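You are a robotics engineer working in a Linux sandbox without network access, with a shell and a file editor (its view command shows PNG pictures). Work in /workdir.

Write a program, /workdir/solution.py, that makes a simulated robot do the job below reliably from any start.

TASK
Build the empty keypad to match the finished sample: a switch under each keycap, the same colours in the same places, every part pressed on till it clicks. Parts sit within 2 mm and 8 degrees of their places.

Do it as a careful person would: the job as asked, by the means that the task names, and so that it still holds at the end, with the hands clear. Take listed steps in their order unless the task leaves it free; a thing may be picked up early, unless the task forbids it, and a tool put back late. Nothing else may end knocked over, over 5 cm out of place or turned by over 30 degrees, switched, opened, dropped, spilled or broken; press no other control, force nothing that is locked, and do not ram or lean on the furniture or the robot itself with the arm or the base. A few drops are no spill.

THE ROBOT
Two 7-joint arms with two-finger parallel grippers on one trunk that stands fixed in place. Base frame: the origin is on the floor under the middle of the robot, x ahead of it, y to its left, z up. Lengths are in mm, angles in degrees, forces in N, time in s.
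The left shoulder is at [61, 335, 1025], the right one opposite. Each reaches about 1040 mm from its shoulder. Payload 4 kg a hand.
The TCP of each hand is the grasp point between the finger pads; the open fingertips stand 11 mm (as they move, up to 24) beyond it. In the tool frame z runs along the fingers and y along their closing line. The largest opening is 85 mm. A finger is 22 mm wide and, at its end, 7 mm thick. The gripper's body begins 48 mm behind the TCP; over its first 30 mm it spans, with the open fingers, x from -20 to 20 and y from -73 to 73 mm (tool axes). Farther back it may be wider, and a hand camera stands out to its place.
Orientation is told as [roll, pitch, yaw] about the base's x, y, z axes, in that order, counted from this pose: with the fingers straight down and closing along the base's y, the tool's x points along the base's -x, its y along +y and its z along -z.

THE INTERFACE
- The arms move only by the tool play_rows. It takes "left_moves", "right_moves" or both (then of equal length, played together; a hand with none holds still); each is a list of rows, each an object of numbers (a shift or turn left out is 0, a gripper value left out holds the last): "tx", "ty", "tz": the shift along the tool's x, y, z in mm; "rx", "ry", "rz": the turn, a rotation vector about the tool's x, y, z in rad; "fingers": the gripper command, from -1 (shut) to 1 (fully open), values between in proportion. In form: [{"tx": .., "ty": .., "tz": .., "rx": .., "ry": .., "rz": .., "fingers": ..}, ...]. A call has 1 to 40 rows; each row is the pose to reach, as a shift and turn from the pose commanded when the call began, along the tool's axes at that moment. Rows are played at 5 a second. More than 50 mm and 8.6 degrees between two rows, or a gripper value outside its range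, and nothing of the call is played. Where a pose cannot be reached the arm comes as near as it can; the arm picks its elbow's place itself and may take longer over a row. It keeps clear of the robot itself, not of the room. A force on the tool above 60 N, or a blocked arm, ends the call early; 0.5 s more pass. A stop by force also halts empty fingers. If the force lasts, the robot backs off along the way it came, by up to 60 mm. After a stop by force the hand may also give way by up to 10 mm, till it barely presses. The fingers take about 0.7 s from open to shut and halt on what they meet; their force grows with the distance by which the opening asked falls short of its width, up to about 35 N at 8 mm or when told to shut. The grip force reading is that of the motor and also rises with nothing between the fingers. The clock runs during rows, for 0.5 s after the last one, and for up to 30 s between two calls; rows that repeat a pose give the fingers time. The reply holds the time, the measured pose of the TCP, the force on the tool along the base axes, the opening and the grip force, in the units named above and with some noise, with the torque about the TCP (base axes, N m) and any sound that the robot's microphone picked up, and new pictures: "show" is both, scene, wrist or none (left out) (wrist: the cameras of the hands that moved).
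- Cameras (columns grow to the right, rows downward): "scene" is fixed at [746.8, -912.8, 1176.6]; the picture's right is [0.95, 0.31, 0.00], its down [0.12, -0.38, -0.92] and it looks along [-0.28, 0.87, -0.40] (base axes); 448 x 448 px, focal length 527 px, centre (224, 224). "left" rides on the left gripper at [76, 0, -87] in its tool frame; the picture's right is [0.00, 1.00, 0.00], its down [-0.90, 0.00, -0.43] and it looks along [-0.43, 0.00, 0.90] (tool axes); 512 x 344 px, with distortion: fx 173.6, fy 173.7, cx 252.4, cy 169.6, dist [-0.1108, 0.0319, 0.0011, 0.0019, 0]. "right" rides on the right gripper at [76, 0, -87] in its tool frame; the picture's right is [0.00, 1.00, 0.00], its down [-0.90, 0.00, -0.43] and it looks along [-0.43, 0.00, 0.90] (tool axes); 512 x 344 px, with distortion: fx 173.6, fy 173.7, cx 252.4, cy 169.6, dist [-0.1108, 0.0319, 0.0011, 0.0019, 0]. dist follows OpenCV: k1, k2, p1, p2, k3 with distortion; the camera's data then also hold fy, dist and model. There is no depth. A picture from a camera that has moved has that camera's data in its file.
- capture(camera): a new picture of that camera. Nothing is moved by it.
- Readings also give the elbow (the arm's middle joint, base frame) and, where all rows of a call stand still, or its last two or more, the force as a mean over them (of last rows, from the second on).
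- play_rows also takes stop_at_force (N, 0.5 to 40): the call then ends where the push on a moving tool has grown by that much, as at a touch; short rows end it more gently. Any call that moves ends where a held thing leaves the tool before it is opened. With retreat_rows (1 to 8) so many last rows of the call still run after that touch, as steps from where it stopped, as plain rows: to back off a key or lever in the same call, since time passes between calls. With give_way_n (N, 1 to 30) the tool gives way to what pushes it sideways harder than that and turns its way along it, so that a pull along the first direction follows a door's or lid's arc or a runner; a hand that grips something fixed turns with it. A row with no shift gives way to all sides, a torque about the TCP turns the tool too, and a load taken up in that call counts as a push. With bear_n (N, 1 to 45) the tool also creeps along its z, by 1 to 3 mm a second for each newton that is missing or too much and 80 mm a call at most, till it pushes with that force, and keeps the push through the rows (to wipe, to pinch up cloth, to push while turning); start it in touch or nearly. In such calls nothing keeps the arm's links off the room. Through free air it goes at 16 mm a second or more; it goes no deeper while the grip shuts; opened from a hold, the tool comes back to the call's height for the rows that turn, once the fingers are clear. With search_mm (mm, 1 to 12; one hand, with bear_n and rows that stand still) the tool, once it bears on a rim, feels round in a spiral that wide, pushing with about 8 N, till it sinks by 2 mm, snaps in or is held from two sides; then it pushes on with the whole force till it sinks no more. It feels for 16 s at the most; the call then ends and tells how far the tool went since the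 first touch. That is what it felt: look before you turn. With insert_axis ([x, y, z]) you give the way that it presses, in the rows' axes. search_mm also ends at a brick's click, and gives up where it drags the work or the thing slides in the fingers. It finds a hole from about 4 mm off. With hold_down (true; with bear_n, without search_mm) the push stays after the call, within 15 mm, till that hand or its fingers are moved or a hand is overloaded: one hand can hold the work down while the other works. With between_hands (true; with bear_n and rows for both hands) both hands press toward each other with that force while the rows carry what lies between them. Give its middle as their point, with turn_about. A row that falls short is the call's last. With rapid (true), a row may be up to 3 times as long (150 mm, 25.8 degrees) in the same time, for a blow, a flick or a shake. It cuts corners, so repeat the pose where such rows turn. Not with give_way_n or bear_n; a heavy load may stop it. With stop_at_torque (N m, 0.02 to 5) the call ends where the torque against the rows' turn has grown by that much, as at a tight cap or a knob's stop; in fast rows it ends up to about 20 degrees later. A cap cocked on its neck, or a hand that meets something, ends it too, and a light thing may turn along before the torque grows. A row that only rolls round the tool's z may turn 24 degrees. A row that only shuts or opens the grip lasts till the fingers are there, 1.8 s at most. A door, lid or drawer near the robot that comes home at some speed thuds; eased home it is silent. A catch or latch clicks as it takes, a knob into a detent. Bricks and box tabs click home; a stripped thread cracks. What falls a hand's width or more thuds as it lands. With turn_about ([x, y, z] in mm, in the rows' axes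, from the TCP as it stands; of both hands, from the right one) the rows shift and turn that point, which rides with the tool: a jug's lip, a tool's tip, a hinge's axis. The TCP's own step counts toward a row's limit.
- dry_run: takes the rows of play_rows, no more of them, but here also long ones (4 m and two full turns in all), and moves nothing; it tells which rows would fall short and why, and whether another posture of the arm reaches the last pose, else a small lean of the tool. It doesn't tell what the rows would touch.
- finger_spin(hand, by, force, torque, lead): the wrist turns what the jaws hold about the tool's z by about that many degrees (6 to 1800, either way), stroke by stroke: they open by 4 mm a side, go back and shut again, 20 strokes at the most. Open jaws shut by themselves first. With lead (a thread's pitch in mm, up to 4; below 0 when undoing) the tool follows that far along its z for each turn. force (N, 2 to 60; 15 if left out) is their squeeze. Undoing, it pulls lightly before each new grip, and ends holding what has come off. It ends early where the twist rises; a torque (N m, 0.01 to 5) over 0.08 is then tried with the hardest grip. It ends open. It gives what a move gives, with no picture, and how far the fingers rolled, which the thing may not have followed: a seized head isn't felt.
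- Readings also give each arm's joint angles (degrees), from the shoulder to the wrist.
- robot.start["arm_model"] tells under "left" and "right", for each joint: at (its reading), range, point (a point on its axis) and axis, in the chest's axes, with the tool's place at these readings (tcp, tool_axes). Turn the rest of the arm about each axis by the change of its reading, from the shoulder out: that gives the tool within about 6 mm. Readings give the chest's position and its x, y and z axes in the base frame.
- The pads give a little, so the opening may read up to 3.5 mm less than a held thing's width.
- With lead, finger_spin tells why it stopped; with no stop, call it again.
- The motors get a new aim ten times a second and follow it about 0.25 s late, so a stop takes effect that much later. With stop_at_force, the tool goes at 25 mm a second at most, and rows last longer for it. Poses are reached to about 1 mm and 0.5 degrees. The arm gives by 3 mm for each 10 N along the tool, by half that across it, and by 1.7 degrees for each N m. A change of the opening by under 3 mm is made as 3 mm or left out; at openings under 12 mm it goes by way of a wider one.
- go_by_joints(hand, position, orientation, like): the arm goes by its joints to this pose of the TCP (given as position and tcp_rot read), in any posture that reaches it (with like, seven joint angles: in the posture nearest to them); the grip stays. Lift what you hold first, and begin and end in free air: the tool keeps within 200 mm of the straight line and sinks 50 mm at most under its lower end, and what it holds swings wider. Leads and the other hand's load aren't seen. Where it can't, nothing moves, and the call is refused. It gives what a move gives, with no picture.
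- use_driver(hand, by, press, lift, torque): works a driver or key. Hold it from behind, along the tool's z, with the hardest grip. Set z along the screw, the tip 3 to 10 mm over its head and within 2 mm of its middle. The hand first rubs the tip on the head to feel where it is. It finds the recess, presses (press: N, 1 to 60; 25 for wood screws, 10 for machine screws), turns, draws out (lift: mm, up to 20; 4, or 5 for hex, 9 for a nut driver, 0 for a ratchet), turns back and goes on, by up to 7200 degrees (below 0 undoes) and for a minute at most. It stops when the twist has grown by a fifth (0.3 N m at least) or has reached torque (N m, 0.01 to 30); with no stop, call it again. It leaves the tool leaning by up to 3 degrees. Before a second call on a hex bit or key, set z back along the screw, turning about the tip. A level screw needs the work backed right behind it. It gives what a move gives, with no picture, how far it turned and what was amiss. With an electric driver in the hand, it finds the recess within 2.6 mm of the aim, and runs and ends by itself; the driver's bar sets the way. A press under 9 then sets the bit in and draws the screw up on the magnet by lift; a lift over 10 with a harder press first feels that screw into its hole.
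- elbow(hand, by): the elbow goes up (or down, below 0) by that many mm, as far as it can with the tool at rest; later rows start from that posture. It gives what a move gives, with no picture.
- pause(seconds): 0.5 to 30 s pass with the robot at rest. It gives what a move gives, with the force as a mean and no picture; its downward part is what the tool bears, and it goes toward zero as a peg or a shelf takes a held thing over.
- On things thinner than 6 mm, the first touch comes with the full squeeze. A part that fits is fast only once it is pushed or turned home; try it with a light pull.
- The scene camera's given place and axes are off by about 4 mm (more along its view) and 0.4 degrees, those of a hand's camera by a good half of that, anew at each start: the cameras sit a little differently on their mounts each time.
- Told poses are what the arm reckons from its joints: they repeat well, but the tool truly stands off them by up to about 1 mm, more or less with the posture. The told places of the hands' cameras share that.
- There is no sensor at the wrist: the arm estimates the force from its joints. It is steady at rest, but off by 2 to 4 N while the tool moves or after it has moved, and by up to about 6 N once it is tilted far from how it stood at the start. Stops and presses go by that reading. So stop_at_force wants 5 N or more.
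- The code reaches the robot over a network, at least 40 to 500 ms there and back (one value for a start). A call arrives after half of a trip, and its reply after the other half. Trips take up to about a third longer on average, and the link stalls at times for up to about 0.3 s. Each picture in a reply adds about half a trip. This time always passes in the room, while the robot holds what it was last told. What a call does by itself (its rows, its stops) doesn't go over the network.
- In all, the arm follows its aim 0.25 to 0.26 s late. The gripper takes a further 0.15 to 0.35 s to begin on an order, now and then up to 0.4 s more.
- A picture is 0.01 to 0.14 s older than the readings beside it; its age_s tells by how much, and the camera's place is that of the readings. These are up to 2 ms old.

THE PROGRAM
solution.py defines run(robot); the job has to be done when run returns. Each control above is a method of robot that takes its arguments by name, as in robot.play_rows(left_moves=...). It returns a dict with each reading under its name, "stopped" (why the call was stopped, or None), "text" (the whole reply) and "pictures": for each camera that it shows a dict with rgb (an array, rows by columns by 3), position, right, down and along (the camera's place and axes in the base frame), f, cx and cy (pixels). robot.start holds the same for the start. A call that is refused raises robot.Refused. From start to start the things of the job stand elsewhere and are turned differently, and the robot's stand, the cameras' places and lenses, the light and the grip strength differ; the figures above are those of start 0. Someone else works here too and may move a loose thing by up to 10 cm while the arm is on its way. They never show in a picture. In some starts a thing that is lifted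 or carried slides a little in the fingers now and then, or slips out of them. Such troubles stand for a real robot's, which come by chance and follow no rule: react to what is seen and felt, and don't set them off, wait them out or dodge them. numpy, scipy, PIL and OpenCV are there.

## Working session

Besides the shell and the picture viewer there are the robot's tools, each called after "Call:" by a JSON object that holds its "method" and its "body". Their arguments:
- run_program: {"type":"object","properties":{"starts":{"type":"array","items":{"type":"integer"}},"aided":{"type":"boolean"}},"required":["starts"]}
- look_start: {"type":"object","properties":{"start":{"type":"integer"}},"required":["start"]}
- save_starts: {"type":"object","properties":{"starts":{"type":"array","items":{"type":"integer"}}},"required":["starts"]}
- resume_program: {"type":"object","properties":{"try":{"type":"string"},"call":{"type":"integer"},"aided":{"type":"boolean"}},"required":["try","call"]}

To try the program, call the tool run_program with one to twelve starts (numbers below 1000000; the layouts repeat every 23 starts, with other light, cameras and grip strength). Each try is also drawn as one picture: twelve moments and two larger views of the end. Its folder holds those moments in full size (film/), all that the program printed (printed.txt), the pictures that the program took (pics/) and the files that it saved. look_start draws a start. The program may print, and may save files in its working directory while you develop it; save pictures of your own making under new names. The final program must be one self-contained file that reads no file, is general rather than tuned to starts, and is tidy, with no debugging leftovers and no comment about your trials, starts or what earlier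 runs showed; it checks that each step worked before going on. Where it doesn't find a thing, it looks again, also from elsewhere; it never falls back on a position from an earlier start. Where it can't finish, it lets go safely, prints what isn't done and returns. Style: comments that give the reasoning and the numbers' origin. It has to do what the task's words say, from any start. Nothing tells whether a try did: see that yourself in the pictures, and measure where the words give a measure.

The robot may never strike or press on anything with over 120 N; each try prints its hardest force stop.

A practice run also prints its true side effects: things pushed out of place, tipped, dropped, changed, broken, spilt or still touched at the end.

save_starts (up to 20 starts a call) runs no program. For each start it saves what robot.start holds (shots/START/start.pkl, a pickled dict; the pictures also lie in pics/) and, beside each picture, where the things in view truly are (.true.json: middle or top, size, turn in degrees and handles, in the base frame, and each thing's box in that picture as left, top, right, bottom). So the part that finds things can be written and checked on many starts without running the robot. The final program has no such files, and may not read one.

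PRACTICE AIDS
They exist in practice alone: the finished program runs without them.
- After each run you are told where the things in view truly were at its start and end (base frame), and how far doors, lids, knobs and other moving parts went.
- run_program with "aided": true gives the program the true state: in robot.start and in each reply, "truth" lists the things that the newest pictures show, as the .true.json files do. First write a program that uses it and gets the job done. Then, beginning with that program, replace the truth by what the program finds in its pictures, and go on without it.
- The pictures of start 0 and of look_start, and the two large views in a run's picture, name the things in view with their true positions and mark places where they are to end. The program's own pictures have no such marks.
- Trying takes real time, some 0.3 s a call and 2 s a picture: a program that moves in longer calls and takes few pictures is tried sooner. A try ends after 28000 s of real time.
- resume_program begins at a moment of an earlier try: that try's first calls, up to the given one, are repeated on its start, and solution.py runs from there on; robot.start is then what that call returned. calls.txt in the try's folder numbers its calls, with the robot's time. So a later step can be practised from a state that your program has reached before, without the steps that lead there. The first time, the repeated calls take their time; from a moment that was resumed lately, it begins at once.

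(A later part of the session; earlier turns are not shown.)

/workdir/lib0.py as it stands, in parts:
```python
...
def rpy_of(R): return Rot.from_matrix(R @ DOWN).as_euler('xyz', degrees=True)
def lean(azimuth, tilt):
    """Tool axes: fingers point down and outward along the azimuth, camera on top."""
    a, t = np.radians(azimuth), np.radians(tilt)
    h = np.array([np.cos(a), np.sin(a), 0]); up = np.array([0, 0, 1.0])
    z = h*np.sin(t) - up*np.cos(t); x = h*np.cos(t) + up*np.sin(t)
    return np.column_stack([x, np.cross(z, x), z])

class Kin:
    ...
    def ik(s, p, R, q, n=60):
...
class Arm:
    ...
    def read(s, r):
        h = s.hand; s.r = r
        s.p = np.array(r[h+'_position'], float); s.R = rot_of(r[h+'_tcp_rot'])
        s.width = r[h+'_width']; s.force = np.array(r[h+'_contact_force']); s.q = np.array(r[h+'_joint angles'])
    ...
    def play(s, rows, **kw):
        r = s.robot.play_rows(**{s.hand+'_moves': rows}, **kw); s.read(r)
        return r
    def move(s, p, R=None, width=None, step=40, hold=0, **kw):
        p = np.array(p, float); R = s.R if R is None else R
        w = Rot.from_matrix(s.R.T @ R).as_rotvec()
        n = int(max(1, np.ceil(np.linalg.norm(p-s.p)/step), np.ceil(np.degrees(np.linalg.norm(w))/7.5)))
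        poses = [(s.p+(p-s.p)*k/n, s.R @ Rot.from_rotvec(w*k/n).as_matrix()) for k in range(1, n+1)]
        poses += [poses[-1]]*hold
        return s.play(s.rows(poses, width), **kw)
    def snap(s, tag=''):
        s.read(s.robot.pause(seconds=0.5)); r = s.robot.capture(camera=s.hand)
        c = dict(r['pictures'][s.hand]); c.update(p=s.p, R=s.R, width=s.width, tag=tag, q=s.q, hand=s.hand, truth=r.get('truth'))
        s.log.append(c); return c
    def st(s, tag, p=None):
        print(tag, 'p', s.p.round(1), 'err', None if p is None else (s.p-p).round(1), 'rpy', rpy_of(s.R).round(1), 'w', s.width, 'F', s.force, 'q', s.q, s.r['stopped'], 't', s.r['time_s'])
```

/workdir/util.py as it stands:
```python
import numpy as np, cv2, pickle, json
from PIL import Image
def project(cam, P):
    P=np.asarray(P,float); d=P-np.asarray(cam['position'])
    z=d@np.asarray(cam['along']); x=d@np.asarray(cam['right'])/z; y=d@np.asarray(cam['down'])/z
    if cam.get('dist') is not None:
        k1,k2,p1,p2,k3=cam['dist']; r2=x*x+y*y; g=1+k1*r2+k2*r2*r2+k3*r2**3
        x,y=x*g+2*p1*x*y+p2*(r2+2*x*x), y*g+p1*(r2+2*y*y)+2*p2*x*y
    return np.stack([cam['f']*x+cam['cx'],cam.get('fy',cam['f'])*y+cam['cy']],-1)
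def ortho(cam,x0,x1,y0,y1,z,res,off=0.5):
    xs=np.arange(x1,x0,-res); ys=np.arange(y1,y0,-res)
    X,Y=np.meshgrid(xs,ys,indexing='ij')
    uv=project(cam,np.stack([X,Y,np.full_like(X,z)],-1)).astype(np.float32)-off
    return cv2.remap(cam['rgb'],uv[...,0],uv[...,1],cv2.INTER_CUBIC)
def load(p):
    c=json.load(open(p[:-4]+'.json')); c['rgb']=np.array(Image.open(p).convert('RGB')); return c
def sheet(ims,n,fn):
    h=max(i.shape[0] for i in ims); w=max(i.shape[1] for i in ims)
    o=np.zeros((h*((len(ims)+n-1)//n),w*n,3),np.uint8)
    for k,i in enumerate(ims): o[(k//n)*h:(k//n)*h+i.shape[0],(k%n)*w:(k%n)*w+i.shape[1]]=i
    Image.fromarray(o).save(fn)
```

View /workdir/v/a.png

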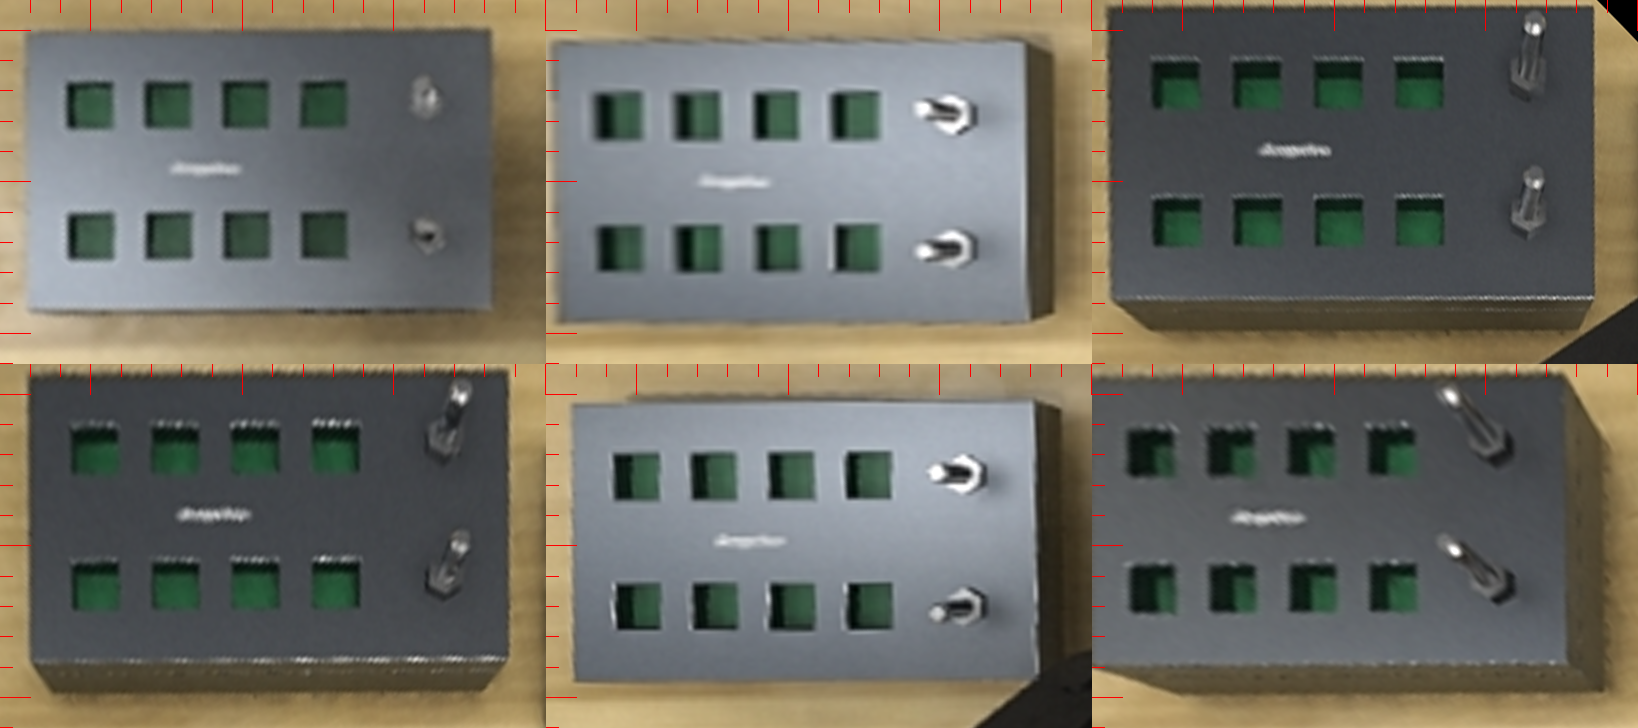

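```bash
cd /workdir; cat > fit0.py <<'EOF'
from util import *
from scipy.special import ndtr
from scipy.optimize import least_squares
from scipy.spatial.transform import Rotation as Rot
SQ=np.array([[1,1],[-1,1],[-1,-1],[1,-1]])*0.5
def ring(w,z,n=4):
    if n==4: xy=SQ*w
    else: a=np.arange(n)*2*np.pi/n; xy=np.c_[np.cos(a),np.sin(a)]*w/2
    return np.c_[xy,np.full(n,z)]
def cover(poly,pix,s):
    e=np.roll(poly,-1,0)-poly
    area=np.sum(poly[:,0]*np.roll(poly[:,1],-1)-poly[:,1]*np.roll(poly[:,0],-1))
    n=np.c_[-e[:,1],e[:,0]]/(np.hypot(e[:,0],e[:,1])[:,None]+1e-9)*np.sign(area)
    d=(pix@n.T-(poly*n).sum(1))/s
    if len(poly)>4: return ndtr(d.min(1)),area
    c=ndtr(d)
    return np.maximum(c[:,0]+c[:,2]-1,0)*np.maximum(c[:,1]+c[:,3]-1,0),area
def adj(cam,x):
    c=dict(cam); A=np.array([cam['right'],cam['down'],cam['along']]).T
    c['position']=cam['position']+A@x[:3]
    A=A@Rot.from_rotvec(np.radians(x[3:6])).as_matrix()
    c['right'],c['down'],c['along']=A.T
    return c
def Rz(a): return Rot.from_euler('z',a,degrees=True).as_matrix()
def roi(cam,pts,m):
    uv=project(cam,pts)-0.5
    hull=cv2.convexHull(np.round(uv).astype(np.int32)); M=np.zeros(cam['rgb'].shape[:2],np.uint8); cv2.fillConvexPoly(M,hull,1)
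    M=cv2.dilate(M,cv2.getStructuringElement(cv2.MORPH_ELLIPSE,(2*m+1,2*m+1)))
    v,u=np.nonzero(M); return np.c_[u,v]+0.5,cam['rgb'][v,u].astype(float)
def solve(B,I):
    B=np.array(B).T
    c=np.linalg.solve(B.T@B+1e-2*np.eye(B.shape[1]),B.T@I); return I-B@c,c
EOF
cat > t_pad.py <<'EOF'
from fit0 import *
L=pickle.load(open('runs/004_start0/log.pkl','rb'))
V=[L[i] for i in (0,5,6,7,8,9,10,11)]
def holes(g):
    x,y,z,yaw,pitch,rows=g[:6]
    return [np.array([x,y,z])+Rz(yaw)@np.array([(j-.5)*rows,(1.5-i)*pitch,0]) for j in range(2) for i in range(4)]
def hole_res(cam,c,w,depth,yaw,pix,I,s=0.8):
    R=Rz(yaw); a,_=cover(project(cam,ring(w,0)@R.T+c),pix,s); b,_=cover(project(cam,ring(w,-depth)@R.T+c),pix,s)
    q=(pix-pix.mean(0))/10; f=np.minimum(a,b)
    return solve([1-a,(1-a)*q[:,0],(1-a)*q[:,1],f,f*q[:,0],f*q[:,1],a-f],I)[0].ravel()
g=np.array([702,-42,772,0,25,42,15,5,0,0,0,0,0,0.])
for it in range(3):
    cams=[adj(c,g[8:]) for c in V]
    rois=[[roi(c,ring(g[6],0)+h,4 if it<1 else 3) for h in holes(g)] for c in cams]
    def f(g):
        out=[]
        for c,rs in zip(V,rois):
            c=adj(c,g[8:])
            for h,(pix,I) in zip(holes(g),rs): out.append(hole_res(c,h,g[6],g[7],g[3],pix,I,1.5 if it<1 else 0.8))
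        return np.concatenate(out+[g[8:11]*5,g[11:]*50])
    r=least_squares(f,g,diff_step=None,x_scale=1,max_nfev=30); g=r.x; print(g.round(2),np.sqrt(2*r.cost/len(r.fun)))
for c,rs in zip(V,rois):
    c=adj(c,g[8:]); o=[]
    for h,(pix,I) in zip(holes(g),rs):
        r=least_squares(lambda d:hole_res(c,h+[d[0],d[1],0],g[6],g[7],g[3],pix,I),[0.01,0.01]); o.append(r.x)
    o=np.array(o); print(o.mean(0).round(2),o.std(0).round(2))
np.save('g.npy',g)
EOF
time python3 t_pad.py
```

```text
[ 6.9968e+02 -4.2650e+01  7.6619e+02 -1.0000e-02  2.5020e+01  4.2160e+01
  1.5130e+01  5.5000e-01 -1.1000e-01  2.6200e+00  4.9900e+00 -1.6000e-01
 -3.0000e-02  1.8000e-01] 12.276764521757284
[ 6.9925e+02 -4.2470e+01  7.6618e+02  1.5000e-01  2.4980e+01  4.2150e+01
  1.5230e+01  4.4000e-01  8.0000e-02  2.1400e+00  5.5200e+00 -4.1000e-01
 -2.0000e-01  1.5000e-01] 9.625985138592045
[ 6.9922e+02 -4.2490e+01  7.6626e+02  1.6000e-01  2.4970e+01  4.2160e+01
  1.5190e+01  4.2000e-01  1.1000e-01  2.1900e+00  5.4600e+00 -4.0000e-01
 -2.0000e-01  1.4000e-01] 9.694438578194408
[-0.38 -1.03] [0.37 0.3 ]
[-0.03 -0.1 ] [0.1  0.09]
[-0.16 -0.85] [0.17 0.86]
[-0.35 -0.05] [0.14 0.06]
[0.44 0.12] [0.24 0.12]
[-0.85  0.46] [0.26 0.19]
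[-0.01  0.22] [0.65 0.75]
[0.86 1.59] [0.61 0.87]
real	0m35.041s
user	0m40.966s
sys	0m0.485s
```

```bash
cd /workdir; export OMP_NUM_THREADS=1; cat > t_pad.py <<'EOF'
from fit0 import *
np.set_printoptions(suppress=True,linewidth=150)
L=pickle.load(open('runs/004_start0/log.pkl','rb'))
V=[L[i] for i in (0,5,6,7,8,9,10,11)]
def holes(g):
    x,y,z,yaw,pitch,rows=g[:6]
    return [np.array([x,y,z])+Rz(yaw)@np.array([(j-.5)*rows,(1.5-i)*pitch,0]) for j in range(2) for i in range(4)]
def hole_res(cam,c,w,depth,yaw,pix,I,s=0.8):
    R=Rz(yaw); a,_=cover(project(cam,ring(w,0)@R.T+c),pix,s); b,_=cover(project(cam,ring(w,-depth)@R.T+c),pix,s)
    q=(pix-pix.mean(0))/10; f=np.minimum(a,b)
    return solve([1-a,(1-a)*q[:,0],(1-a)*q[:,1],f,f*q[:,0],f*q[:,1],a-f],I)[0].ravel()
g=np.array([699.3,-42.5,770,0,25,42,15.2,5,0,1,2,0,0,0.])
for it in range(2):
    cams=[adj(c,g[8:]) for c in V]
    rois=[[roi(c,ring(g[6],0)+h,3) for h in holes(g)] for c in cams]
    def f(g):
        out=[]
        for c,rs in zip(V,rois):
            c=adj(c,g[8:])
            for h,(pix,I) in zip(holes(g),rs): out.append(hole_res(c,h,g[6],g[7],g[3],pix,I))
        return np.concatenate(out+[g[8:11]*15,g[11:]*50])
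    r=least_squares(f,g,diff_step=None,x_scale=1,max_nfev=15); g=r.x; print(g.round(2),np.sqrt(2*r.cost/len(r.fun)))
ims=[]
for c,rs in zip(V,rois):
    c=adj(c,g[8:]); o=[]
    for h,(pix,I) in zip(holes(g),rs):
        r=least_squares(lambda d:hole_res(c,h+[d[0],d[1],0],g[6],g[7],g[3],pix,I),[0.01,0.01]); o.append(r.x)
    o=np.array(o); print(o.mean(0).round(2),o.std(0).round(2))
    im=ortho(c,645,755,-140,25,g[2],0.4).copy()
    for h in holes(g):
        P=ring(g[6],0)+h; cv2.polylines(im,[np.round(np.c_[(25-P[:,1])/.4,(755-P[:,0])/.4]).astype(np.int32)],True,(255,0,0),1)
    ims.append(im)
sheet(ims,4,'v/a.png')
np.save('g.npy',g)
EOF
time python3 t_pad.py
```

```text
[699.77 -42.87 768.43   0.03  25.    42.11  15.08   0.49   0.5    1.7    3.21  -0.36  -0.18   0.19] 9.45619127143464
[699.28 -42.55 766.57   0.16  24.97  42.17  15.18   0.42   0.2    2.1    5.17  -0.4   -0.21   0.15] 9.741283940980138
[-0.34 -0.98] [0.37 0.3 ]
[-0.02 -0.1 ] [0.1  0.09]
[-0.15 -1.36] [0.2  1.13]
[-0.38 -0.05] [0.14 0.06]
[0.43 0.13] [0.22 0.12]
[-0.92  0.42] [0.27 0.19]
[-0.06  0.2 ] [0.65 0.74]
[0.81 1.56] [0.61 0.86]
real	0m11.885s
user	0m11.298s
sys	0m0.198s
```

View /workdir/v/a.png

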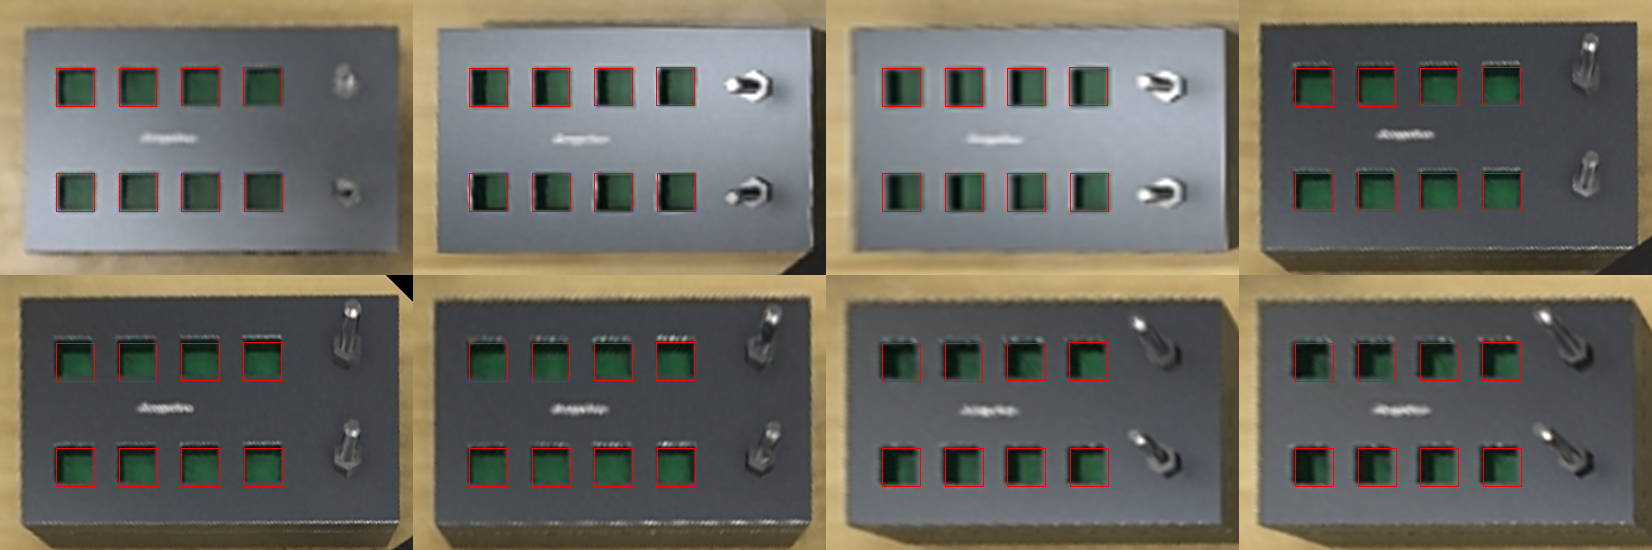

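```bash
cd /workdir; export OMP_NUM_THREADS=1; sed -i 's/g\[11:\]\*50\])/g[11:]*50,[(g[7]-5)*3000]])/' t_pad.py; python3 t_pad.py
cat > main.py <<'EOF'
def touch(a, depth, F=6):
    p0 = a.p.copy()
    n = int(np.ceil(depth/1.0))
    r = a.play(a.rows([(p0-[0,0,depth*k/n], a.R) for k in range(1, n+1)]), stop_at_force=F)
    a.st('  touch'); a.read(a.robot.pause(seconds=1.0)); a.st('  rest ')
def run(robot):
    np.set_printoptions(suppress=True, linewidth=200)
    a = Arm(robot, 'right'); k = Kin(robot.start, 'right')
    b = Arm(robot, 'left')
    b.move([450, 380, 1050])
    p = np.array([600, -200, 950.]); R = lean(45, 30)
    q, e = k.ik(p, R, [0,40,0,80,0,60,0], 200)
    r = robot.go_by_joints(hand='right', position=list(p), orientation=list(rpy_of(R)), like=list(q)); a.read(r)
    for tag, p, az, t, w in [('table', (620,-180,785), 90, 0, 0), ('table', (620,-180,785), 90, 0, 18), ('table', (620,-180,785), 90, 45, 0), ('table', (620,-180,785), 90, 45, 18),('table', (620,-180,785), 90, 45, 30), ('table', (620,-180,785), 45, 30, 18), ('plate', (699,-42,805), 90, 0, 0), ('plate', (699,-42,805), 90, 45, 0)]:
        p = np.array(p, float)
        a.move([a.p[0], a.p[1], 820], width=w); a.move([p[0], p[1], 820], lean(az, t))
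        a.move(p, lean(az, t), hold=2); a.st(tag, p)
        touch(a, 25)
        a.snap(tag)
    a.move([a.p[0], a.p[1], 850])
    pickle.dump(a.log, open('log.pkl', 'wb'))
EOF
cat lib0.py main.py > solution.py
```

```text
[701.68 -44.21 772.48  -0.28  25.08  41.95  14.79   4.97   2.49   0.07  -0.62  -0.6   -0.32   0.56] 9.50978012232561
[701.82 -44.29 772.86  -0.29  25.08  41.95  14.71   4.96   2.58  -0.06  -0.99  -0.59  -0.31   0.58] 10.013709784584117
[-0.16 -0.04] [0.06 0.06]
[ 0.02 -0.14] [0.08 0.06]
[ 0.31 -0.61] [0.12 0.41]
[-0.28  0.16] [0.13 0.1 ]
[0.26 0.22] [0.16 0.12]
[-1.91 -0.55] [0.25 0.08]
[-0.2   0.45] [0.11 0.2 ]
[0.05 0.7 ] [0.12 0.23]
```

Call:
{"method": "run_program", "body": {"starts": [0]}}

```text
start 0: the program ran to its end; ended at 103 s after 59 calls; force stops 0; side effects: none; picture: runs/005_start0/film.png
truly, at the start (base frame, mm): key switch middle [663.0, 186.0, 758.0], turned 126.0 degrees; key switch middle [625.0, 62.0, 758.0], turned -24.0 degrees; key switch middle [604.0, 228.0, 758.0], turned -166.0 degrees; key switch middle [567.0, -84.0, 758.0], turned 75.0 degrees; key switch middle [738.0, 256.0, 758.0], turned 34.0 degrees; key switch middle [726.0, 128.0, 758.0], turned -101.0 degrees; key switch middle [679.0, 103.0, 758.0], turned 58.0 degrees; key switch middle [669.0, 241.0, 758.0], turned -128.0 degrees; green keycap middle [534.0, -291.0, 756.0], turned 92.0 degrees; white keycap middle [536.0, -133.0, 756.0], turned -171.0 degrees; red keycap middle [516.0, -86.0, 756.0], turned -87.0 degrees; blue keycap middle [592.0, -124.0, 756.0], turned -180.0 degrees; orange keycap middle [712.0, -430.0, 756.0], turned -83.0 degrees; purple keycap middle [581.0, -234.0, 756.0], turned 27.0 degrees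; yellow keycap middle [565.0, 74.0, 756.0], turned -60.0 degrees; black keycap middle [562.0, -359.0, 756.0], turned -24.0 degrees
truly, at the end (base frame, mm): key switch middle [663.0, 186.0, 758.0], turned 126.0 degrees; key switch middle [625.0, 62.0, 758.0], turned -24.0 degrees; key switch middle [604.0, 228.0, 758.0], turned -166.0 degrees; key switch middle [567.0, -84.0, 758.0], turned 75.0 degrees; key switch middle [738.0, 256.0, 758.0], turned 34.0 degrees; key switch middle [726.0, 128.0, 758.0], turned -101.0 degrees; key switch middle [679.0, 103.0, 758.0], turned 58.0 degrees; key switch middle [669.0, 241.0, 758.0], turned -128.0 degrees; green keycap middle [534.0, -291.0, 756.0], turned 92.0 degrees; white keycap middle [536.0, -133.0, 756.0], turned -171.0 degrees; red keycap middle [516.0, -86.0, 756.0], turned -87.0 degrees; blue keycap middle [592.0, -124.0, 756.0], turned -180.0 degrees; orange keycap middle [712.0, -430.0, 756.0], turned -83.0 degrees; purple keycap middle [581.0, -234.0, 756.0], turned 27.0 degrees; yellow keycap middle [565.0, 74.0, 756.0], turned -60.0 degrees; black keycap middle [562.0, -359.0, 756.0], turned -24.0 degrees
1  1.7  1.3] q [-29.9  68.9 -45.7  79.9  -3.8  45.7 100.2] None t 52.2
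table p [ 619.8 -179.8  790.5] err [-0.2  0.2  5.5] rpy [  0.8  45.2 -89.4] w 30.1 F [-2.3 -0.2 12. ] q [-30.2  68.4 -46.1  80.   -3.8  45.9  99.9] None t 58.2
  touch p [ 620.  -179.8  790.7] err None rpy [  0.6  45.2 -89.6] w 29.4 F [-2.1  0.5  0.9] q [-30.2  68.4 -46.1  80.   -3.8  45.9  99.7] stopped in row 6 (right hand): the force on the tool changed by as much as was asked; the commanded pose now lies on the row's line, as far along as the tool got t 60.2
  rest  p [ 620.8 -179.9  791.3] err None rpy [  0.1  45.  -90. ] w 29.4 F [-2.7  0.8  1.7] q [-29.9  68.4 -45.9  79.5  -3.8  46.5  99.4] None t 62.0
table p [ 621.3 -180.4  789.4] err [ 1.3 -0.4  4.4] rpy [   0.7   30.6 -134.9] w 17.9 F [-1.3  1.1  8.8] q [-11.1  47.2 -24.6 105.4 -17.    6.6  59.1] None t 69.2
  touch p [ 620.9 -181.   788.3] err None rpy [   0.7   30.4 -135.1] w 17.6 F [-0.9  0.6  2.7] q [-10.9  47.2 -24.3 105.4 -17.    6.6  58.8] stopped in row 5 (right hand): the force on the tool changed by as much as was asked; the commanded pose now lies on the row's line, as far along as the tool got t 71.2
  rest  p [ 620.7 -180.3  789.4] err None rpy [   0.4   30.  -135.1] w 17.6 F [-0.3  1.4  0.8] q [-10.3  46.9 -23.6 105.  -17.1   7.7  58.5] None t 73.0
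plate p [698.6 -41.1 805.3] err [-0.4  0.9  0.3] rpy [  0.1   0.3 -90. ] w 0.0 F [ 1.   0.3 -0.5] q [22.5 68.9 -6.9 32.8  6.4 78.2 63.7] None t 80.5
  touch p [698.5 -41.3 791.1] err None rpy [  0.1   0.2 -90. ] w 0.0 F [1.  0.8 0.7] q [22.5 69.7 -6.8 33.7  6.4 76.6 63.6] stopped in row 20 (right hand): the force on the tool changed by as much as was asked; the commanded pose now lies on the row's line, as far along as the tool got t 85.3
  rest  p [698.6 -41.2 791.1] err None rpy [  0.1   0.3 -90. ] w 0.0 F [1.2 0.6 0.5] q [22.4 69.6 -6.8 33.8  6.4 76.5 63.7] None t 87.1
plate p [699.4 -41.9 804.6] err [ 0.4  0.1 -0.4] rpy [  0.1  44.8 -90.2] w 0.0 F [-1.3 -0.1 -2. ] q [ -7.4  70.3 -34.8  58.  -15.4  52.3  94.4] None t 93.9
  touch p [699.4 -42.5 792. ] err None rpy [  0.1  44.8 -90.1] w 0.0 F [-0.7 -0.3 -0.4] q [ -7.4  71.5 -34.8  57.9 -15.3  51.5  95.2] stopped in row 18 (right hand): the force on the tool changed by as much as was asked; the commanded pose now lies on the row's line, as far along as the tool got t 98.3
  rest  p [699.5 -42.3 792. ] err None rpy [  0.1  44.8 -90.1] w 0.0 F [-0.5 -0.3 -0.3] q [ -7.4  71.5 -34.8  57.9 -15.3  51.5  95.1] None t 100.1
```

```bash
cd /workdir; sed 's/ q \[[^]]*\]//; s/stopped in row.*got/STOP/' runs/005_start0/printed.txt;  python3 -c "
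from util import *
L=pickle.load(open('runs/005_start0/log.pkl','rb'))
sheet([c['rgb'] for c in L[2:8]],3,'v/a.png')"
```

```text
table p [ 619.2 -179.8  785.1] err [-0.8  0.2  0.1] rpy [ -0.1  -0.2 -89.8] w 0.0 F [-0.2  0.  -0.7] None t 14.3
  touch p [ 619.9 -180.   779.3] err None rpy [ -0.1  -0.2 -89.8] w 0.0 F [-0.5 -0.1  1.4] STOP t 17.2
  rest  p [ 619.9 -179.9  779.3] err None rpy [ -0.1  -0.2 -89.8] w 0.0 F [-0.6  0.1  1.5] None t 19.0
table p [ 619.5 -180.5  785.6] err [-0.5 -0.5  0.6] rpy [  0.2  -0.1 -89.8] w 17.9 F [-1.5 -0.8 -1.6] None t 25.2
  touch p [ 620.6 -180.2  779.6] err None rpy [  0.2  -0.1 -89.8] w 17.9 F [-1.5  0.8 -0.1] STOP t 28.3
  rest  p [ 619.7 -180.6  779.6] err None rpy [  0.2  -0.1 -89.8] w 17.9 F [-0.8  0.1 -1.1] None t 30.2
table p [ 620.1 -180.2  784.3] err [ 0.1 -0.2 -0.7] rpy [ -0.1  44.7 -90. ] w 0.0 F [-1.2  0.6 -0.2] None t 37.7
  touch p [ 620.1 -180.7  780.2] err None rpy [ -0.1  44.7 -90. ] w 0.0 F [-2.1  0.4  0.5] STOP t 40.4
  rest  p [ 620.  -180.6  780.2] err None rpy [ -0.1  44.7 -90. ] w 0.0 F [-2.2  0.4  0.2] None t 42.3
table p [ 619.6 -180.2  784.9] err [-0.4 -0.2 -0.1] rpy [ -0.   44.7 -89.9] w 17.9 F [ 0.2 -0.1  0. ] None t 48.2
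  touch p [ 619.9 -180.4  784.2] err None rpy [  0.7  44.6 -89.5] w 17.9 F [-0.2  1.  -0.3] STOP t 50.4
  rest  p [ 620.  -180.3  784.5] err None rpy [  0.6  45.  -89.6] w 17.9 F [-0.1  1.7  1.3] None t 52.2
table p [ 619.8 -179.8  790.5] err [-0.2  0.2  5.5] rpy [  0.8  45.2 -89.4] w 30.1 F [-2.3 -0.2 12. ] None t 58.2
  touch p [ 620.  -179.8  790.7] err None rpy [  0.6  45.2 -89.6] w 29.4 F [-2.1  0.5  0.9] STOP t 60.2
  rest  p [ 620.8 -179.9  791.3] err None rpy [  0.1  45.  -90. ] w 29.4 F [-2.7  0.8  1.7] None t 62.0
table p [ 621.3 -180.4  789.4] err [ 1.3 -0.4  4.4] rpy [   0.7   30.6 -134.9] w 17.9 F [-1.3  1.1  8.8] None t 69.2
  touch p [ 620.9 -181.   788.3] err None rpy [   0.7   30.4 -135.1] w 17.6 F [-0.9  0.6  2.7] STOP t 71.2
  rest  p [ 620.7 -180.3  789.4] err None rpy [   0.4   30.  -135.1] w 17.6 F [-0.3  1.4  0.8] None t 73.0
plate p [698.6 -41.1 805.3] err [-0.4  0.9  0.3] rpy [  0.1   0.3 -90. ] w 0.0 F [ 1.   0.3 -0.5] None t 80.5
  touch p [698.5 -41.3 791.1] err None rpy [  0.1   0.2 -90. ] w 0.0 F [1.  0.8 0.7] STOP t 85.3
  rest  p [698.6 -41.2 791.1] err None rpy [  0.1   0.3 -90. ] w 0.0 F [1.2 0.6 0.5] None t 87.1
plate p [699.4 -41.9 804.6] err [ 0.4  0.1 -0.4] rpy [  0.1  44.8 -90.2] w 0.0 F [-1.3 -0.1 -2. ] None t 93.9
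  touch p [699.4 -42.5 792. ] err None rpy [  0.1  44.8 -90.1] w 0.0 F [-0.7 -0.3 -0.4] STOP t 98.3
  rest  p [699.5 -42.3 792. ] err None rpy [  0.1  44.8 -90.1] w 0.0 F [-0.5 -0.3 -0.3] None t 100.1
```

View /workdir/v/a.png

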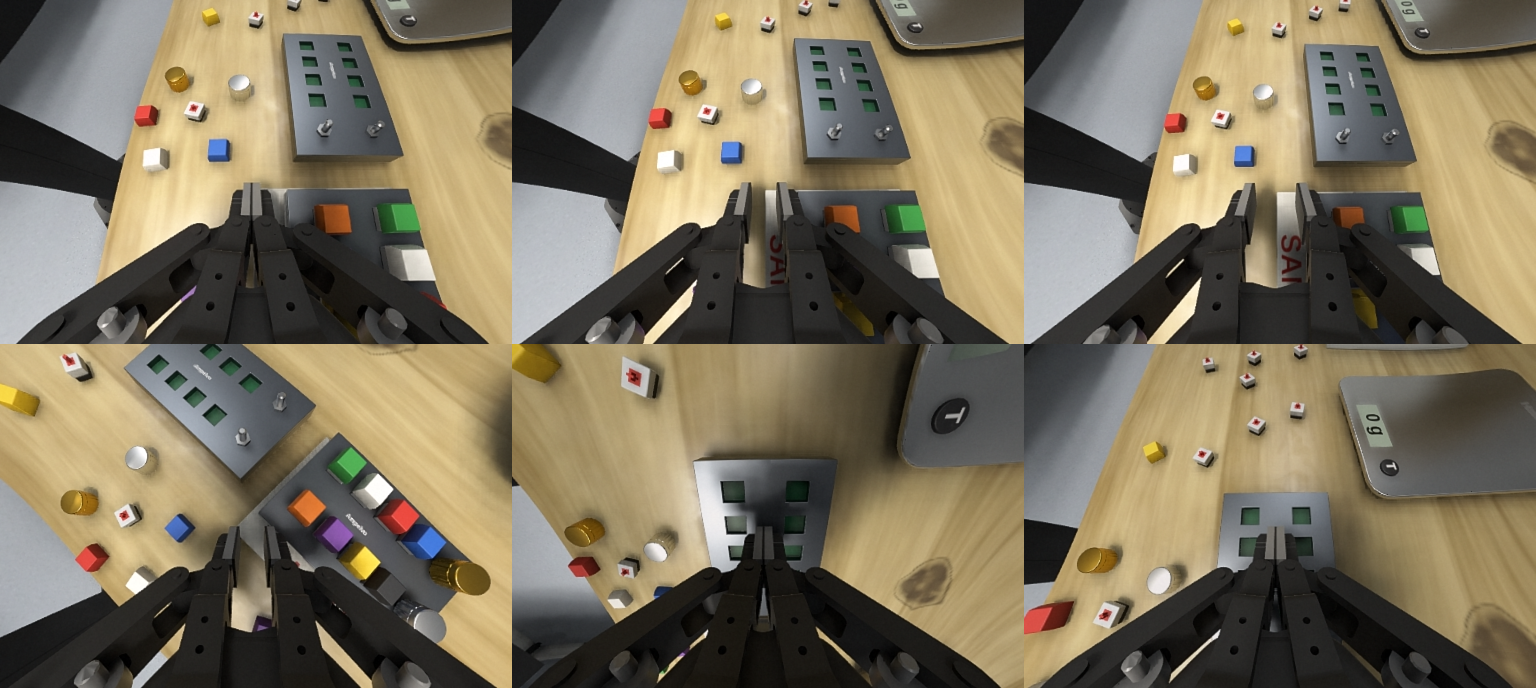

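```bash
cd /workdir; cat >> lib0.py <<'EOF'

def corner(R, tip=23.5): return R @ np.array([-11.0, 0, tip])
def snd(r): return [l for l in r['text'].split('\n') if not l.startswith(('left_', 'right_', 'chest', 'time_s'))]
def goc(a, c, R, **kw):
    r = a.move(np.array(c, float)-corner(R), R, **kw); return r
def stc(a, tag):
    print(tag, 'corner', (a.p+corner(a.R)).round(1), 'rpy', rpy_of(a.R).round(1), 'w', a.width, a.r[a.hand+'_gripper_force'], 'F', a.force, 't', a.r['time_s'], [s[:150] for s in snd(a.r) if not s.startswith(('truth','pictures'))])
def tr(r, name, near):
    T = r['truth']; T = T['things'] if isinstance(T, dict) else T
    T = [t for t in T if name in t['name']]
    if T:
        t = min(T, key=lambda t: np.linalg.norm(np.array(t['centre'][:2])-near[:2])); print('   truth', {k: v for k, v in t.items() if k != 'box'})
def grip(a, w, n=1):
    return a.play([{'fingers': w/42.5-1}]*n)
def look(a, tag, name):
    c = a.snap(tag); tr(c, name, a.p)
def down(a, n, step=1.0, Fmax=40):
    for i in range(n):
        a.play(a.rows([(a.p-[0, 0, step], a.R)]*3)); stc(a, '   step')
        if a.force[2] > Fmax: break
EOF
cat > main.py <<'EOF'
def run(robot):
    np.set_printoptions(suppress=True, linewidth=200)
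    a = Arm(robot, 'right'); k = Kin(robot.start, 'right')
    b = Arm(robot, 'left')
    b.move([450, 380, 1050])
    p = np.array([600, -200, 950.]); R = lean(45, 30)
    q, e = k.ik(p, R, [0,40,0,80,0,60,0], 200)
    r = robot.go_by_joints(hand='right', position=list(p), orientation=list(rpy_of(R)), like=list(q)); a.read(r)
    R = lean(90, 45)
    for w in (0, 18):
        goc(a, [590, 15, 820], R, width=w); goc(a, [590, 15, 756], R)
        p0 = a.p.copy()
        a.play(a.rows([(p0-[0,0,k*0.7], a.R) for k in range(1, 15)]), stop_at_force=6); stc(a, 'table')
    goc(a, [590, 15, 820], R, width=28)
    R = lean(75, 45)
    goc(a, [567, -84, 820], R); goc(a, [567, -84, 775], R); goc(a, [567, -84, 756.5], R);goc(a, [567, -84, 756.5], R); stc(a, 'at switch'); look(a, 'pre', 'switch')
    grip(a, 0); stc(a, 'gripped'); look(a, 'gripped', 'switch')
    goc(a, [567, -84, 810], R); stc(a, 'lifted'); look(a, 'lifted', 'switch')
    R = lean(90, 45); H = np.array([680.8, -81.7])
    goc(a, [*H, 810], R); goc(a, [*H, 779], R); goc(a, [*H, 779], R); stc(a, 'over'); look(a, 'over', 'switch')
    down(a, 18, 1.0, 35); look(a, 'in', 'switch')
    grip(a, 24); stc(a, 'open'); look(a, 'open', 'switch')
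    goc(a, [*H, 810], R, width=30); look(a, 'up', 'switch')
    R = lean(27, 45); P = np.array([581, -234])
    goc(a, [*P, 820], R); goc(a, [*P, 770], R); goc(a, [*P, 752], R); goc(a, [*P, 752], R); stc(a, 'at cap'); look(a, 'pre', 'purple')
    grip(a, 0); stc(a, 'gripped'); look(a, 'gripped', 'purple')
    goc(a, [*P, 820], R); stc(a, 'lifted'); look(a, 'lifted', 'purple')
    R = lean(90, 45)
    goc(a, [*H, 820], R); goc(a, [*H, 785], R); goc(a, [*H, 785], R); stc(a, 'over'); look(a, 'over', 'purple')
    down(a, 18, 1.0, 35); look(a, 'in', 'purple')
    grip(a, 26); stc(a, 'open'); look(a, 'open', 'purple')
    goc(a, [*H, 820], R, width=30); look(a, 'up', 'purple')
    pickle.dump(a.log, open('log.pkl', 'wb'))
EOF
cat lib0.py main.py > solution.py
```

```text
(no output)
```

Call:
{"method": "run_program", "body": {"starts": [0], "aided": true}}

```text
start 0: the program ran to its end; ended at 135 s after 95 calls; force stops 0; side effects: none; picture: runs/006_start0/film.png
truly, at the start (base frame, mm): key switch middle [663.0, 186.0, 758.0], turned 126.0 degrees; key switch middle [625.0, 62.0, 758.0], turned -24.0 degrees; key switch middle [604.0, 228.0, 758.0], turned -166.0 degrees; key switch middle [567.0, -84.0, 758.0], turned 75.0 degrees; key switch middle [738.0, 256.0, 758.0], turned 34.0 degrees; key switch middle [726.0, 128.0, 758.0], turned -101.0 degrees; key switch middle [679.0, 103.0, 758.0], turned 58.0 degrees; key switch middle [669.0, 241.0, 758.0], turned -128.0 degrees; green keycap middle [534.0, -291.0, 756.0], turned 92.0 degrees; white keycap middle [536.0, -133.0, 756.0], turned -171.0 degrees; red keycap middle [516.0, -86.0, 756.0], turned -87.0 degrees; blue keycap middle [592.0, -124.0, 756.0], turned -180.0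 degrees; orange keycap middle [712.0, -430.0, 756.0], turned -83.0 degrees; purple keycap middle [581.0, -234.0, 756.0], turned 27.0 degrees; yellow keycap middle [565.0, 74.0, 756.0], turned -60.0 degrees; black keycap middle [562.0, -359.0, 756.0], turned -24.0 degrees
truly, at the end (base frame, mm): key switch middle [663.0, 186.0, 758.0], turned 126.0 degrees; key switch middle [625.0, 62.0, 758.0], turned -24.0 degrees; key switch middle [604.0, 228.0, 758.0], turned -166.0 degrees; key switch middle [679.0, -81.0, 771.0], turned 90.0 degrees; key switch middle [738.0, 256.0, 758.0], turned 34.0 degrees; key switch middle [726.0, 128.0, 758.0], turned -101.0 degrees; key switch middle [679.0, 103.0, 758.0], turned 58.0 degrees; key switch middle [669.0, 241.0, 758.0], turned -128.0 degrees; green keycap middle [534.0, -291.0, 756.0], turned 92.0 degrees; white keycap middle [536.0, -133.0, 756.0], turned -171.0 degrees; red keycap middle [516.0, -86.0, 756.0], turned -87.0 degrees; blue keycap middle [592.0, -124.0, 756.0], turned -180.0 degrees; orange keycap middle [712.0, -430.0, 756.0], turned -83.0 degrees; purple keycap middle [687.0, -88.0, 780.0], turned 90.0 degrees; yellow keycap middle [565.0, 74.0, 756.0], turned -60.0 degrees; black keycap middle [562.0, -359.0, 756.0], turned -24.0 degrees
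e tool's z of: [300.0, -110.0]"]
   step corner [682.3 -82.5 780.9] rpy [  0.2  45.  -89.9] w 17.6 34.8 F [-1.8 -0.4  6.4] t 111.4 ["right joints allow a turn about the tool's z of: [300.0, -110.0]"]
   step corner [682.2 -82.5 780.9] rpy [  0.4  45.1 -89.9] w 17.6 34.7 F [-1.2  0.3  7.4] t 112.9 ["right joints allow a turn about the tool's z of: [300.0, -110.0]"]
   step corner [682.2 -82.5 780.8] rpy [  0.4  45.1 -89.9] w 17.6 34.7 F [-1.3  0.   8.8] t 114.3 ["right joints allow a turn about the tool's z of: [300.0, -110.0]"]
   step corner [682.3 -82.5 780.8] rpy [  0.4  45.2 -89.9] w 17.6 35.2 F [-1.6 -0.1 10.4] t 115.8 ["right joints allow a turn about the tool's z of: [300.0, -110.0]"]
   step corner [682.3 -82.5 780.8] rpy [  0.4  45.2 -89.9] w 17.6 35.5 F [-2.  -0.5 11.6] t 117.3 ["right joints allow a turn about the tool's z of: [300.0, -110.0]"]
   step corner [682.4 -82.3 780.8] rpy [  0.4  45.3 -89.8] w 17.6 34.7 F [-2.5 -0.7 13.1] t 118.7 ["right joints allow a turn about the tool's z of: [300.0, -110.0]"]
   step corner [682.6 -82.2 780.8] rpy [  0.4  45.3 -89.8] w 17.6 34.9 F [-2.8 -0.8 14.5] t 120.2 ["right joints allow a turn about the tool's z of: [300.0, -110.0]"]
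   step corner [682.8 -82.  780.8] rpy [  0.4  45.4 -89.8] w 17.6 34.0 F [-3.1 -0.8 15.7] t 121.6 ["right joints allow a turn about the tool's z of: [300.0, -110.0]"]
   step corner [683.3 -81.6 780.7] rpy [  0.4  45.4 -89.8] w 17.6 34.6 F [-3.5 -1.4 17.1] t 123.1 ["right joints allow a turn about the tool's z of: [300.0, -110.0]"]
   step corner [683.5 -81.5 780.6] rpy [  0.6  45.5 -89.7] w 17.6 34.7 F [-2.4 -1.  18. ] t 124.5 ["right joints allow a turn about the tool's z of: [300.0, -110.0]"]
   step corner [683.7 -82.  779.6] rpy [  0.6  45.4 -89.7] w 17.6 34.8 F [-3.5 -1.7 19.7] t 126.0 ["right joints allow a turn about the tool's z of: [300.0, -110.0]", 'heard: snap']
   truth {'name': 'purple keycap', 'centre': [684.0, -82.0, 784.0], 'size': [18.0, 18.0, 12.0], 'yaw': 90.0, 'tilt': 2, 'foot_top_z': [778.0, 790.0]}
open corner [683.3 -82.5 779.4] rpy [  0.6  45.4 -89.7] w 25.9 0.6 F [-0.7 -0.1  0. ] t 130.2 ["right joints allow a turn about the tool's z of: [300.0, -110.0]"]
   truth {'name': 'purple keycap', 'centre': [688.0, -86.0, 780.0], 'size': [18.0, 18.0, 12.0], 'yaw': 92.0, 'tilt': 31, 'foot_top_z': [770.0, 791.0]}
   truth {'name': 'purple keycap', 'centre': [687.0, -88.0, 780.0], 'size': [18.0, 18.0, 12.0], 'yaw': 90.0, 'tilt': 33, 'foot_top_z': [768.0, 791.0]}
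```

```bash
cd /workdir; sed -i "s/('truth','pictures')/('truth','pictures','right joints','left joints')/" lib0.py; sed 's/"right joints allow[^"]*"//; s/rpy \[[^]]*\]//' runs/006_start0/printed.txt | cut -c1-170 | head -62;  python3 -c "
from util import *
L=pickle.load(open('runs/006_start0/log.pkl','rb'))
sheet([cv2.resize(c['rgb'][140:260,190:320],None,fx=2.5,fy=2.5,interpolation=cv2.INTER_CUBIC) for c in L],5,'v/a.png')"
```

```text
table corner [589.7  14.1 750. ]  w 0.0 26.2 F [-0.6 -0.7  1.8] t 15.2 [, "stopped in row 14 (right hand): the force on the tool changed by as much as was asked; the comm
table corner [590.3  14.8 750.1]  w 17.9 0.0 F [-0.5  0.7  0.8] t 21.7 [, "stopped in row 14 (right hand): the force on the tool changed by as much as was asked; the comm
at switch corner [566.2 -84.3 756.9]  w 28.2 0.1 F [-1.2  0.4  0.3] t 28.2 []
   truth {'name': 'key switch', 'centre': [567.0, -84.0, 758.0], 'size': [15.0, 15.0, 16.0], 'yaw': 75.0, 'tilt': 0, 'foot_top_z': [750.0, 765.0]}
gripped corner [566.2 -84.3 756.8]  w 15.4 35.1 F [-1.3  0.4  0.4] t 31.6 []
   truth {'name': 'key switch', 'centre': [567.0, -84.0, 758.0], 'size': [15.0, 15.0, 16.0], 'yaw': 75.0, 'tilt': 0, 'foot_top_z': [750.0, 766.0]}
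lifted corner [567.2 -84.5 809.8]  w 15.4 35.2 F [-1.   0.3  0.2] t 34.8 []
   truth {'name': 'key switch', 'centre': [568.0, -84.0, 811.0], 'size': [15.0, 15.0, 16.0], 'yaw': 75.0, 'tilt': 1, 'foot_top_z': [803.0, 818.0]}
over corner [681.  -81.7 778.8]  w 15.4 34.9 F [-0.1  1.3 -0.2] t 40.6 []
   truth {'name': 'key switch', 'centre': [681.0, -81.0, 780.0], 'size': [15.0, 15.0, 16.0], 'yaw': 90.0, 'tilt': 1, 'foot_top_z': [772.0, 788.0]}
   step corner [680.7 -81.4 777.8]  w 15.4 34.6 F [ 0.2  1.1 -0.2] t 44.0 []
   step corner [680.7 -81.4 776.8]  w 15.4 34.5 F [ 0.2  1.1 -0.8] t 45.4 []
   step corner [680.9 -81.5 775.8]  w 15.4 34.6 F [ 0.   0.8 -0.8] t 46.9 []
   step corner [680.6 -81.3 774.8]  w 15.4 34.5 F [0.4 0.5 0.4] t 48.3 []
   step corner [680.7 -81.3 774.6]  w 15.4 34.7 F [0.1 0.5 1.9] t 49.8 []
   step corner [680.7 -81.3 774.6]  w 15.4 34.6 F [0.1 0.7 3.1] t 51.2 []
   step corner [680.7 -81.3 774.6]  w 15.4 35.0 F [-0.5  0.4  4.4] t 52.7 []
   step corner [680.7 -81.3 774.6]  w 15.4 35.3 F [-0.7  0.1  6. ] t 54.2 []
   step corner [680.8 -81.3 774.6]  w 15.4 34.9 F [-1.5 -0.1  7.3] t 55.6 []
   step corner [680.8 -81.4 774.6]  w 15.4 34.4 F [-1.7 -0.4  8.7] t 57.1 []
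   step corner [680.8 -81.2 774.6]  w 15.4 35.2 F [-2.2 -0.8 10.3] t 58.5 []
   step corner [680.8 -81.2 774.6]  w 15.4 34.7 F [-2.6 -0.9 11.5] t 60.0 []
   step corner [680.8 -81.2 774.5]  w 15.4 34.8 F [-3.  -1.2 13.1] t 61.5 []
   step corner [680.9 -81.2 774.5]  w 15.4 34.7 F [-3.8 -1.4 14.6] t 62.9 []
   step corner [680.9 -81.2 774.4]  w 15.4 34.3 F [-4.1 -1.5 15.9] t 64.4 []
   step corner [680.9 -81.2 774.4]  w 15.4 34.5 F [-4.8 -1.8 17.4] t 65.9 []
   step corner [681.  -81.2 774.4]  w 15.4 35.2 F [-5.1 -2.1 18.7] t 67.3 []
   step corner [681.  -81.1 774.4]  w 15.4 35.3 F [-5.6 -2.4 20.2] t 68.8 []
   truth {'name': 'key switch', 'centre': [682.0, -81.0, 776.0], 'size': [15.0, 15.0, 16.0], 'yaw': 90.0, 'tilt': 0, 'foot_top_z': [768.0, 784.0]}
open corner [680.9 -82.1 774.2]  w 24.0 0.0 F [ 0.9  0.5 -0.1] t 73.0 []
   truth {'name': 'key switch', 'centre': [679.0, -81.0, 772.0], 'size': [15.0, 15.0, 16.0], 'yaw': 88.0, 'tilt': 0, 'foot_top_z': [764.0, 780.0]}
   truth {'name': 'key switch', 'centre': [679.0, -81.0, 772.0], 'size': [15.0, 15.0, 16.0], 'yaw': 88.0, 'tilt': 0, 'foot_top_z': [764.0, 780.0]}
at cap corner [ 581.4 -234.7  751.7]  w 30.1 0.1 F [-1.   0.1 -0.2] t 84.5 []
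   truth {'name': 'purple keycap', 'centre': [581.0, -234.0, 756.0], 'size': [18.0, 18.0, 12.0], 'yaw': 27.0, 'tilt': 0, 'foot_top_z': [750.0, 761.0]}
gripped corner [ 581.3 -234.5  751.6]  w 17.6 35.0 F [-1.3  0.2 -0.2] t 87.9 []
   truth {'name': 'purple keycap', 'centre': [581.0, -235.0, 756.0], 'size': [18.0, 18.0, 12.0], 'yaw': 27.0, 'tilt': 0, 'foot_top_z': [750.0, 762.0]}
lifted corner [ 580.6 -234.4  820.7]  w 17.6 35.1 F [-0.8  1.1  0.4] t 91.0 []
   truth {'name': 'purple keycap', 'centre': [580.0, -235.0, 824.0], 'size': [18.0, 18.0, 12.0], 'yaw': 27.0, 'tilt': 0, 'foot_top_z': [819.0, 830.0]}
over corner [681.9 -82.1 784.5]  w 17.6 34.7 F [-1.3 -0.7  0. ] t 97.9 []
   truth {'name': 'purple keycap', 'centre': [682.0, -83.0, 789.0], 'size': [18.0, 18.0, 12.0], 'yaw': 90.0, 'tilt': 0, 'foot_top_z': [783.0, 795.0]}
   step corner [681.7 -82.1 783.3]  w 17.6 34.9 F [-1.1 -0.3 -0.7] t 101.2 []
   step corner [681.8 -82.1 782.2]  w 17.6 34.3 F [-0.4 -0.8 -0.9] t 102.7 []
   step corner [681.8 -82.1 781.4]  w 17.6 34.4 F [-0.1 -0.3 -0.5] t 104.2 []
   step corner [681.9 -82.1 781.1]  w 17.6 35.0 F [-0.5  0.5  1. ] t 105.6 []
   step corner [681.9 -82.2 781.1]  w 17.6 35.0 F [-0.7  0.2  2.3] t 107.1 []
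   step corner [682.1 -82.3 781. ]  w 17.6 34.6 F [-1.  -0.1  3.5] t 108.5 []
   step corner [682.2 -82.3 781. ]  w 17.6 34.5 F [-1.6 -0.2  5. ] t 110.0 []
   step corner [682.3 -82.5 780.9]  w 17.6 34.8 F [-1.8 -0.4  6.4] t 111.4 []
   step corner [682.2 -82.5 780.9]  w 17.6 34.7 F [-1.2  0.3  7.4] t 112.9 []
   step corner [682.2 -82.5 780.8]  w 17.6 34.7 F [-1.3  0.   8.8] t 114.3 []
   step corner [682.3 -82.5 780.8]  w 17.6 35.2 F [-1.6 -0.1 10.4] t 115.8 []
   step corner [682.3 -82.5 780.8]  w 17.6 35.5 F [-2.  -0.5 11.6] t 117.3 []
   step corner [682.4 -82.3 780.8]  w 17.6 34.7 F [-2.5 -0.7 13.1] t 118.7 []
   step corner [682.6 -82.2 780.8]  w 17.6 34.9 F [-2.8 -0.8 14.5] t 120.2 []
   step corner [682.8 -82.  780.8]  w 17.6 34.0 F [-3.1 -0.8 15.7] t 121.6 []
   step corner [683.3 -81.6 780.7]  w 17.6 34.6 F [-3.5 -1.4 17.1] t 123.1 []
   step corner [683.5 -81.5 780.6]  w 17.6 34.7 F [-2.4 -1.  18. ] t 124.5 []
   step corner [683.7 -82.  779.6]  w 17.6 34.8 F [-3.5 -1.7 19.7] t 126.0 [, 'heard: snap']
   truth {'name': 'purple keycap', 'centre': [684.0, -82.0, 784.0], 'size': [18.0, 18.0, 12.0], 'yaw': 90.0, 'tilt': 2, 'foot_top_z': [778.0, 790.0]}
open corner [683.3 -82.5 779.4]  w 25.9 0.6 F [-0.7 -0.1  0. ] t 130.2 []
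   truth {'name': 'purple keycap', 'centre': [688.0, -86.0, 780.0], 'size': [18.0, 18.0, 12.0], 'yaw': 92.0, 'tilt': 31, 'foot_top_z': [770.0, 791.0]}
   truth {'name': 'purple keycap', 'centre': [687.0, -88.0, 780.0], 'size': [18.0, 18.0, 12.0], 'yaw': 90.0, 'tilt': 33, 'foot_top_z': [768.0, 791.0]}
```

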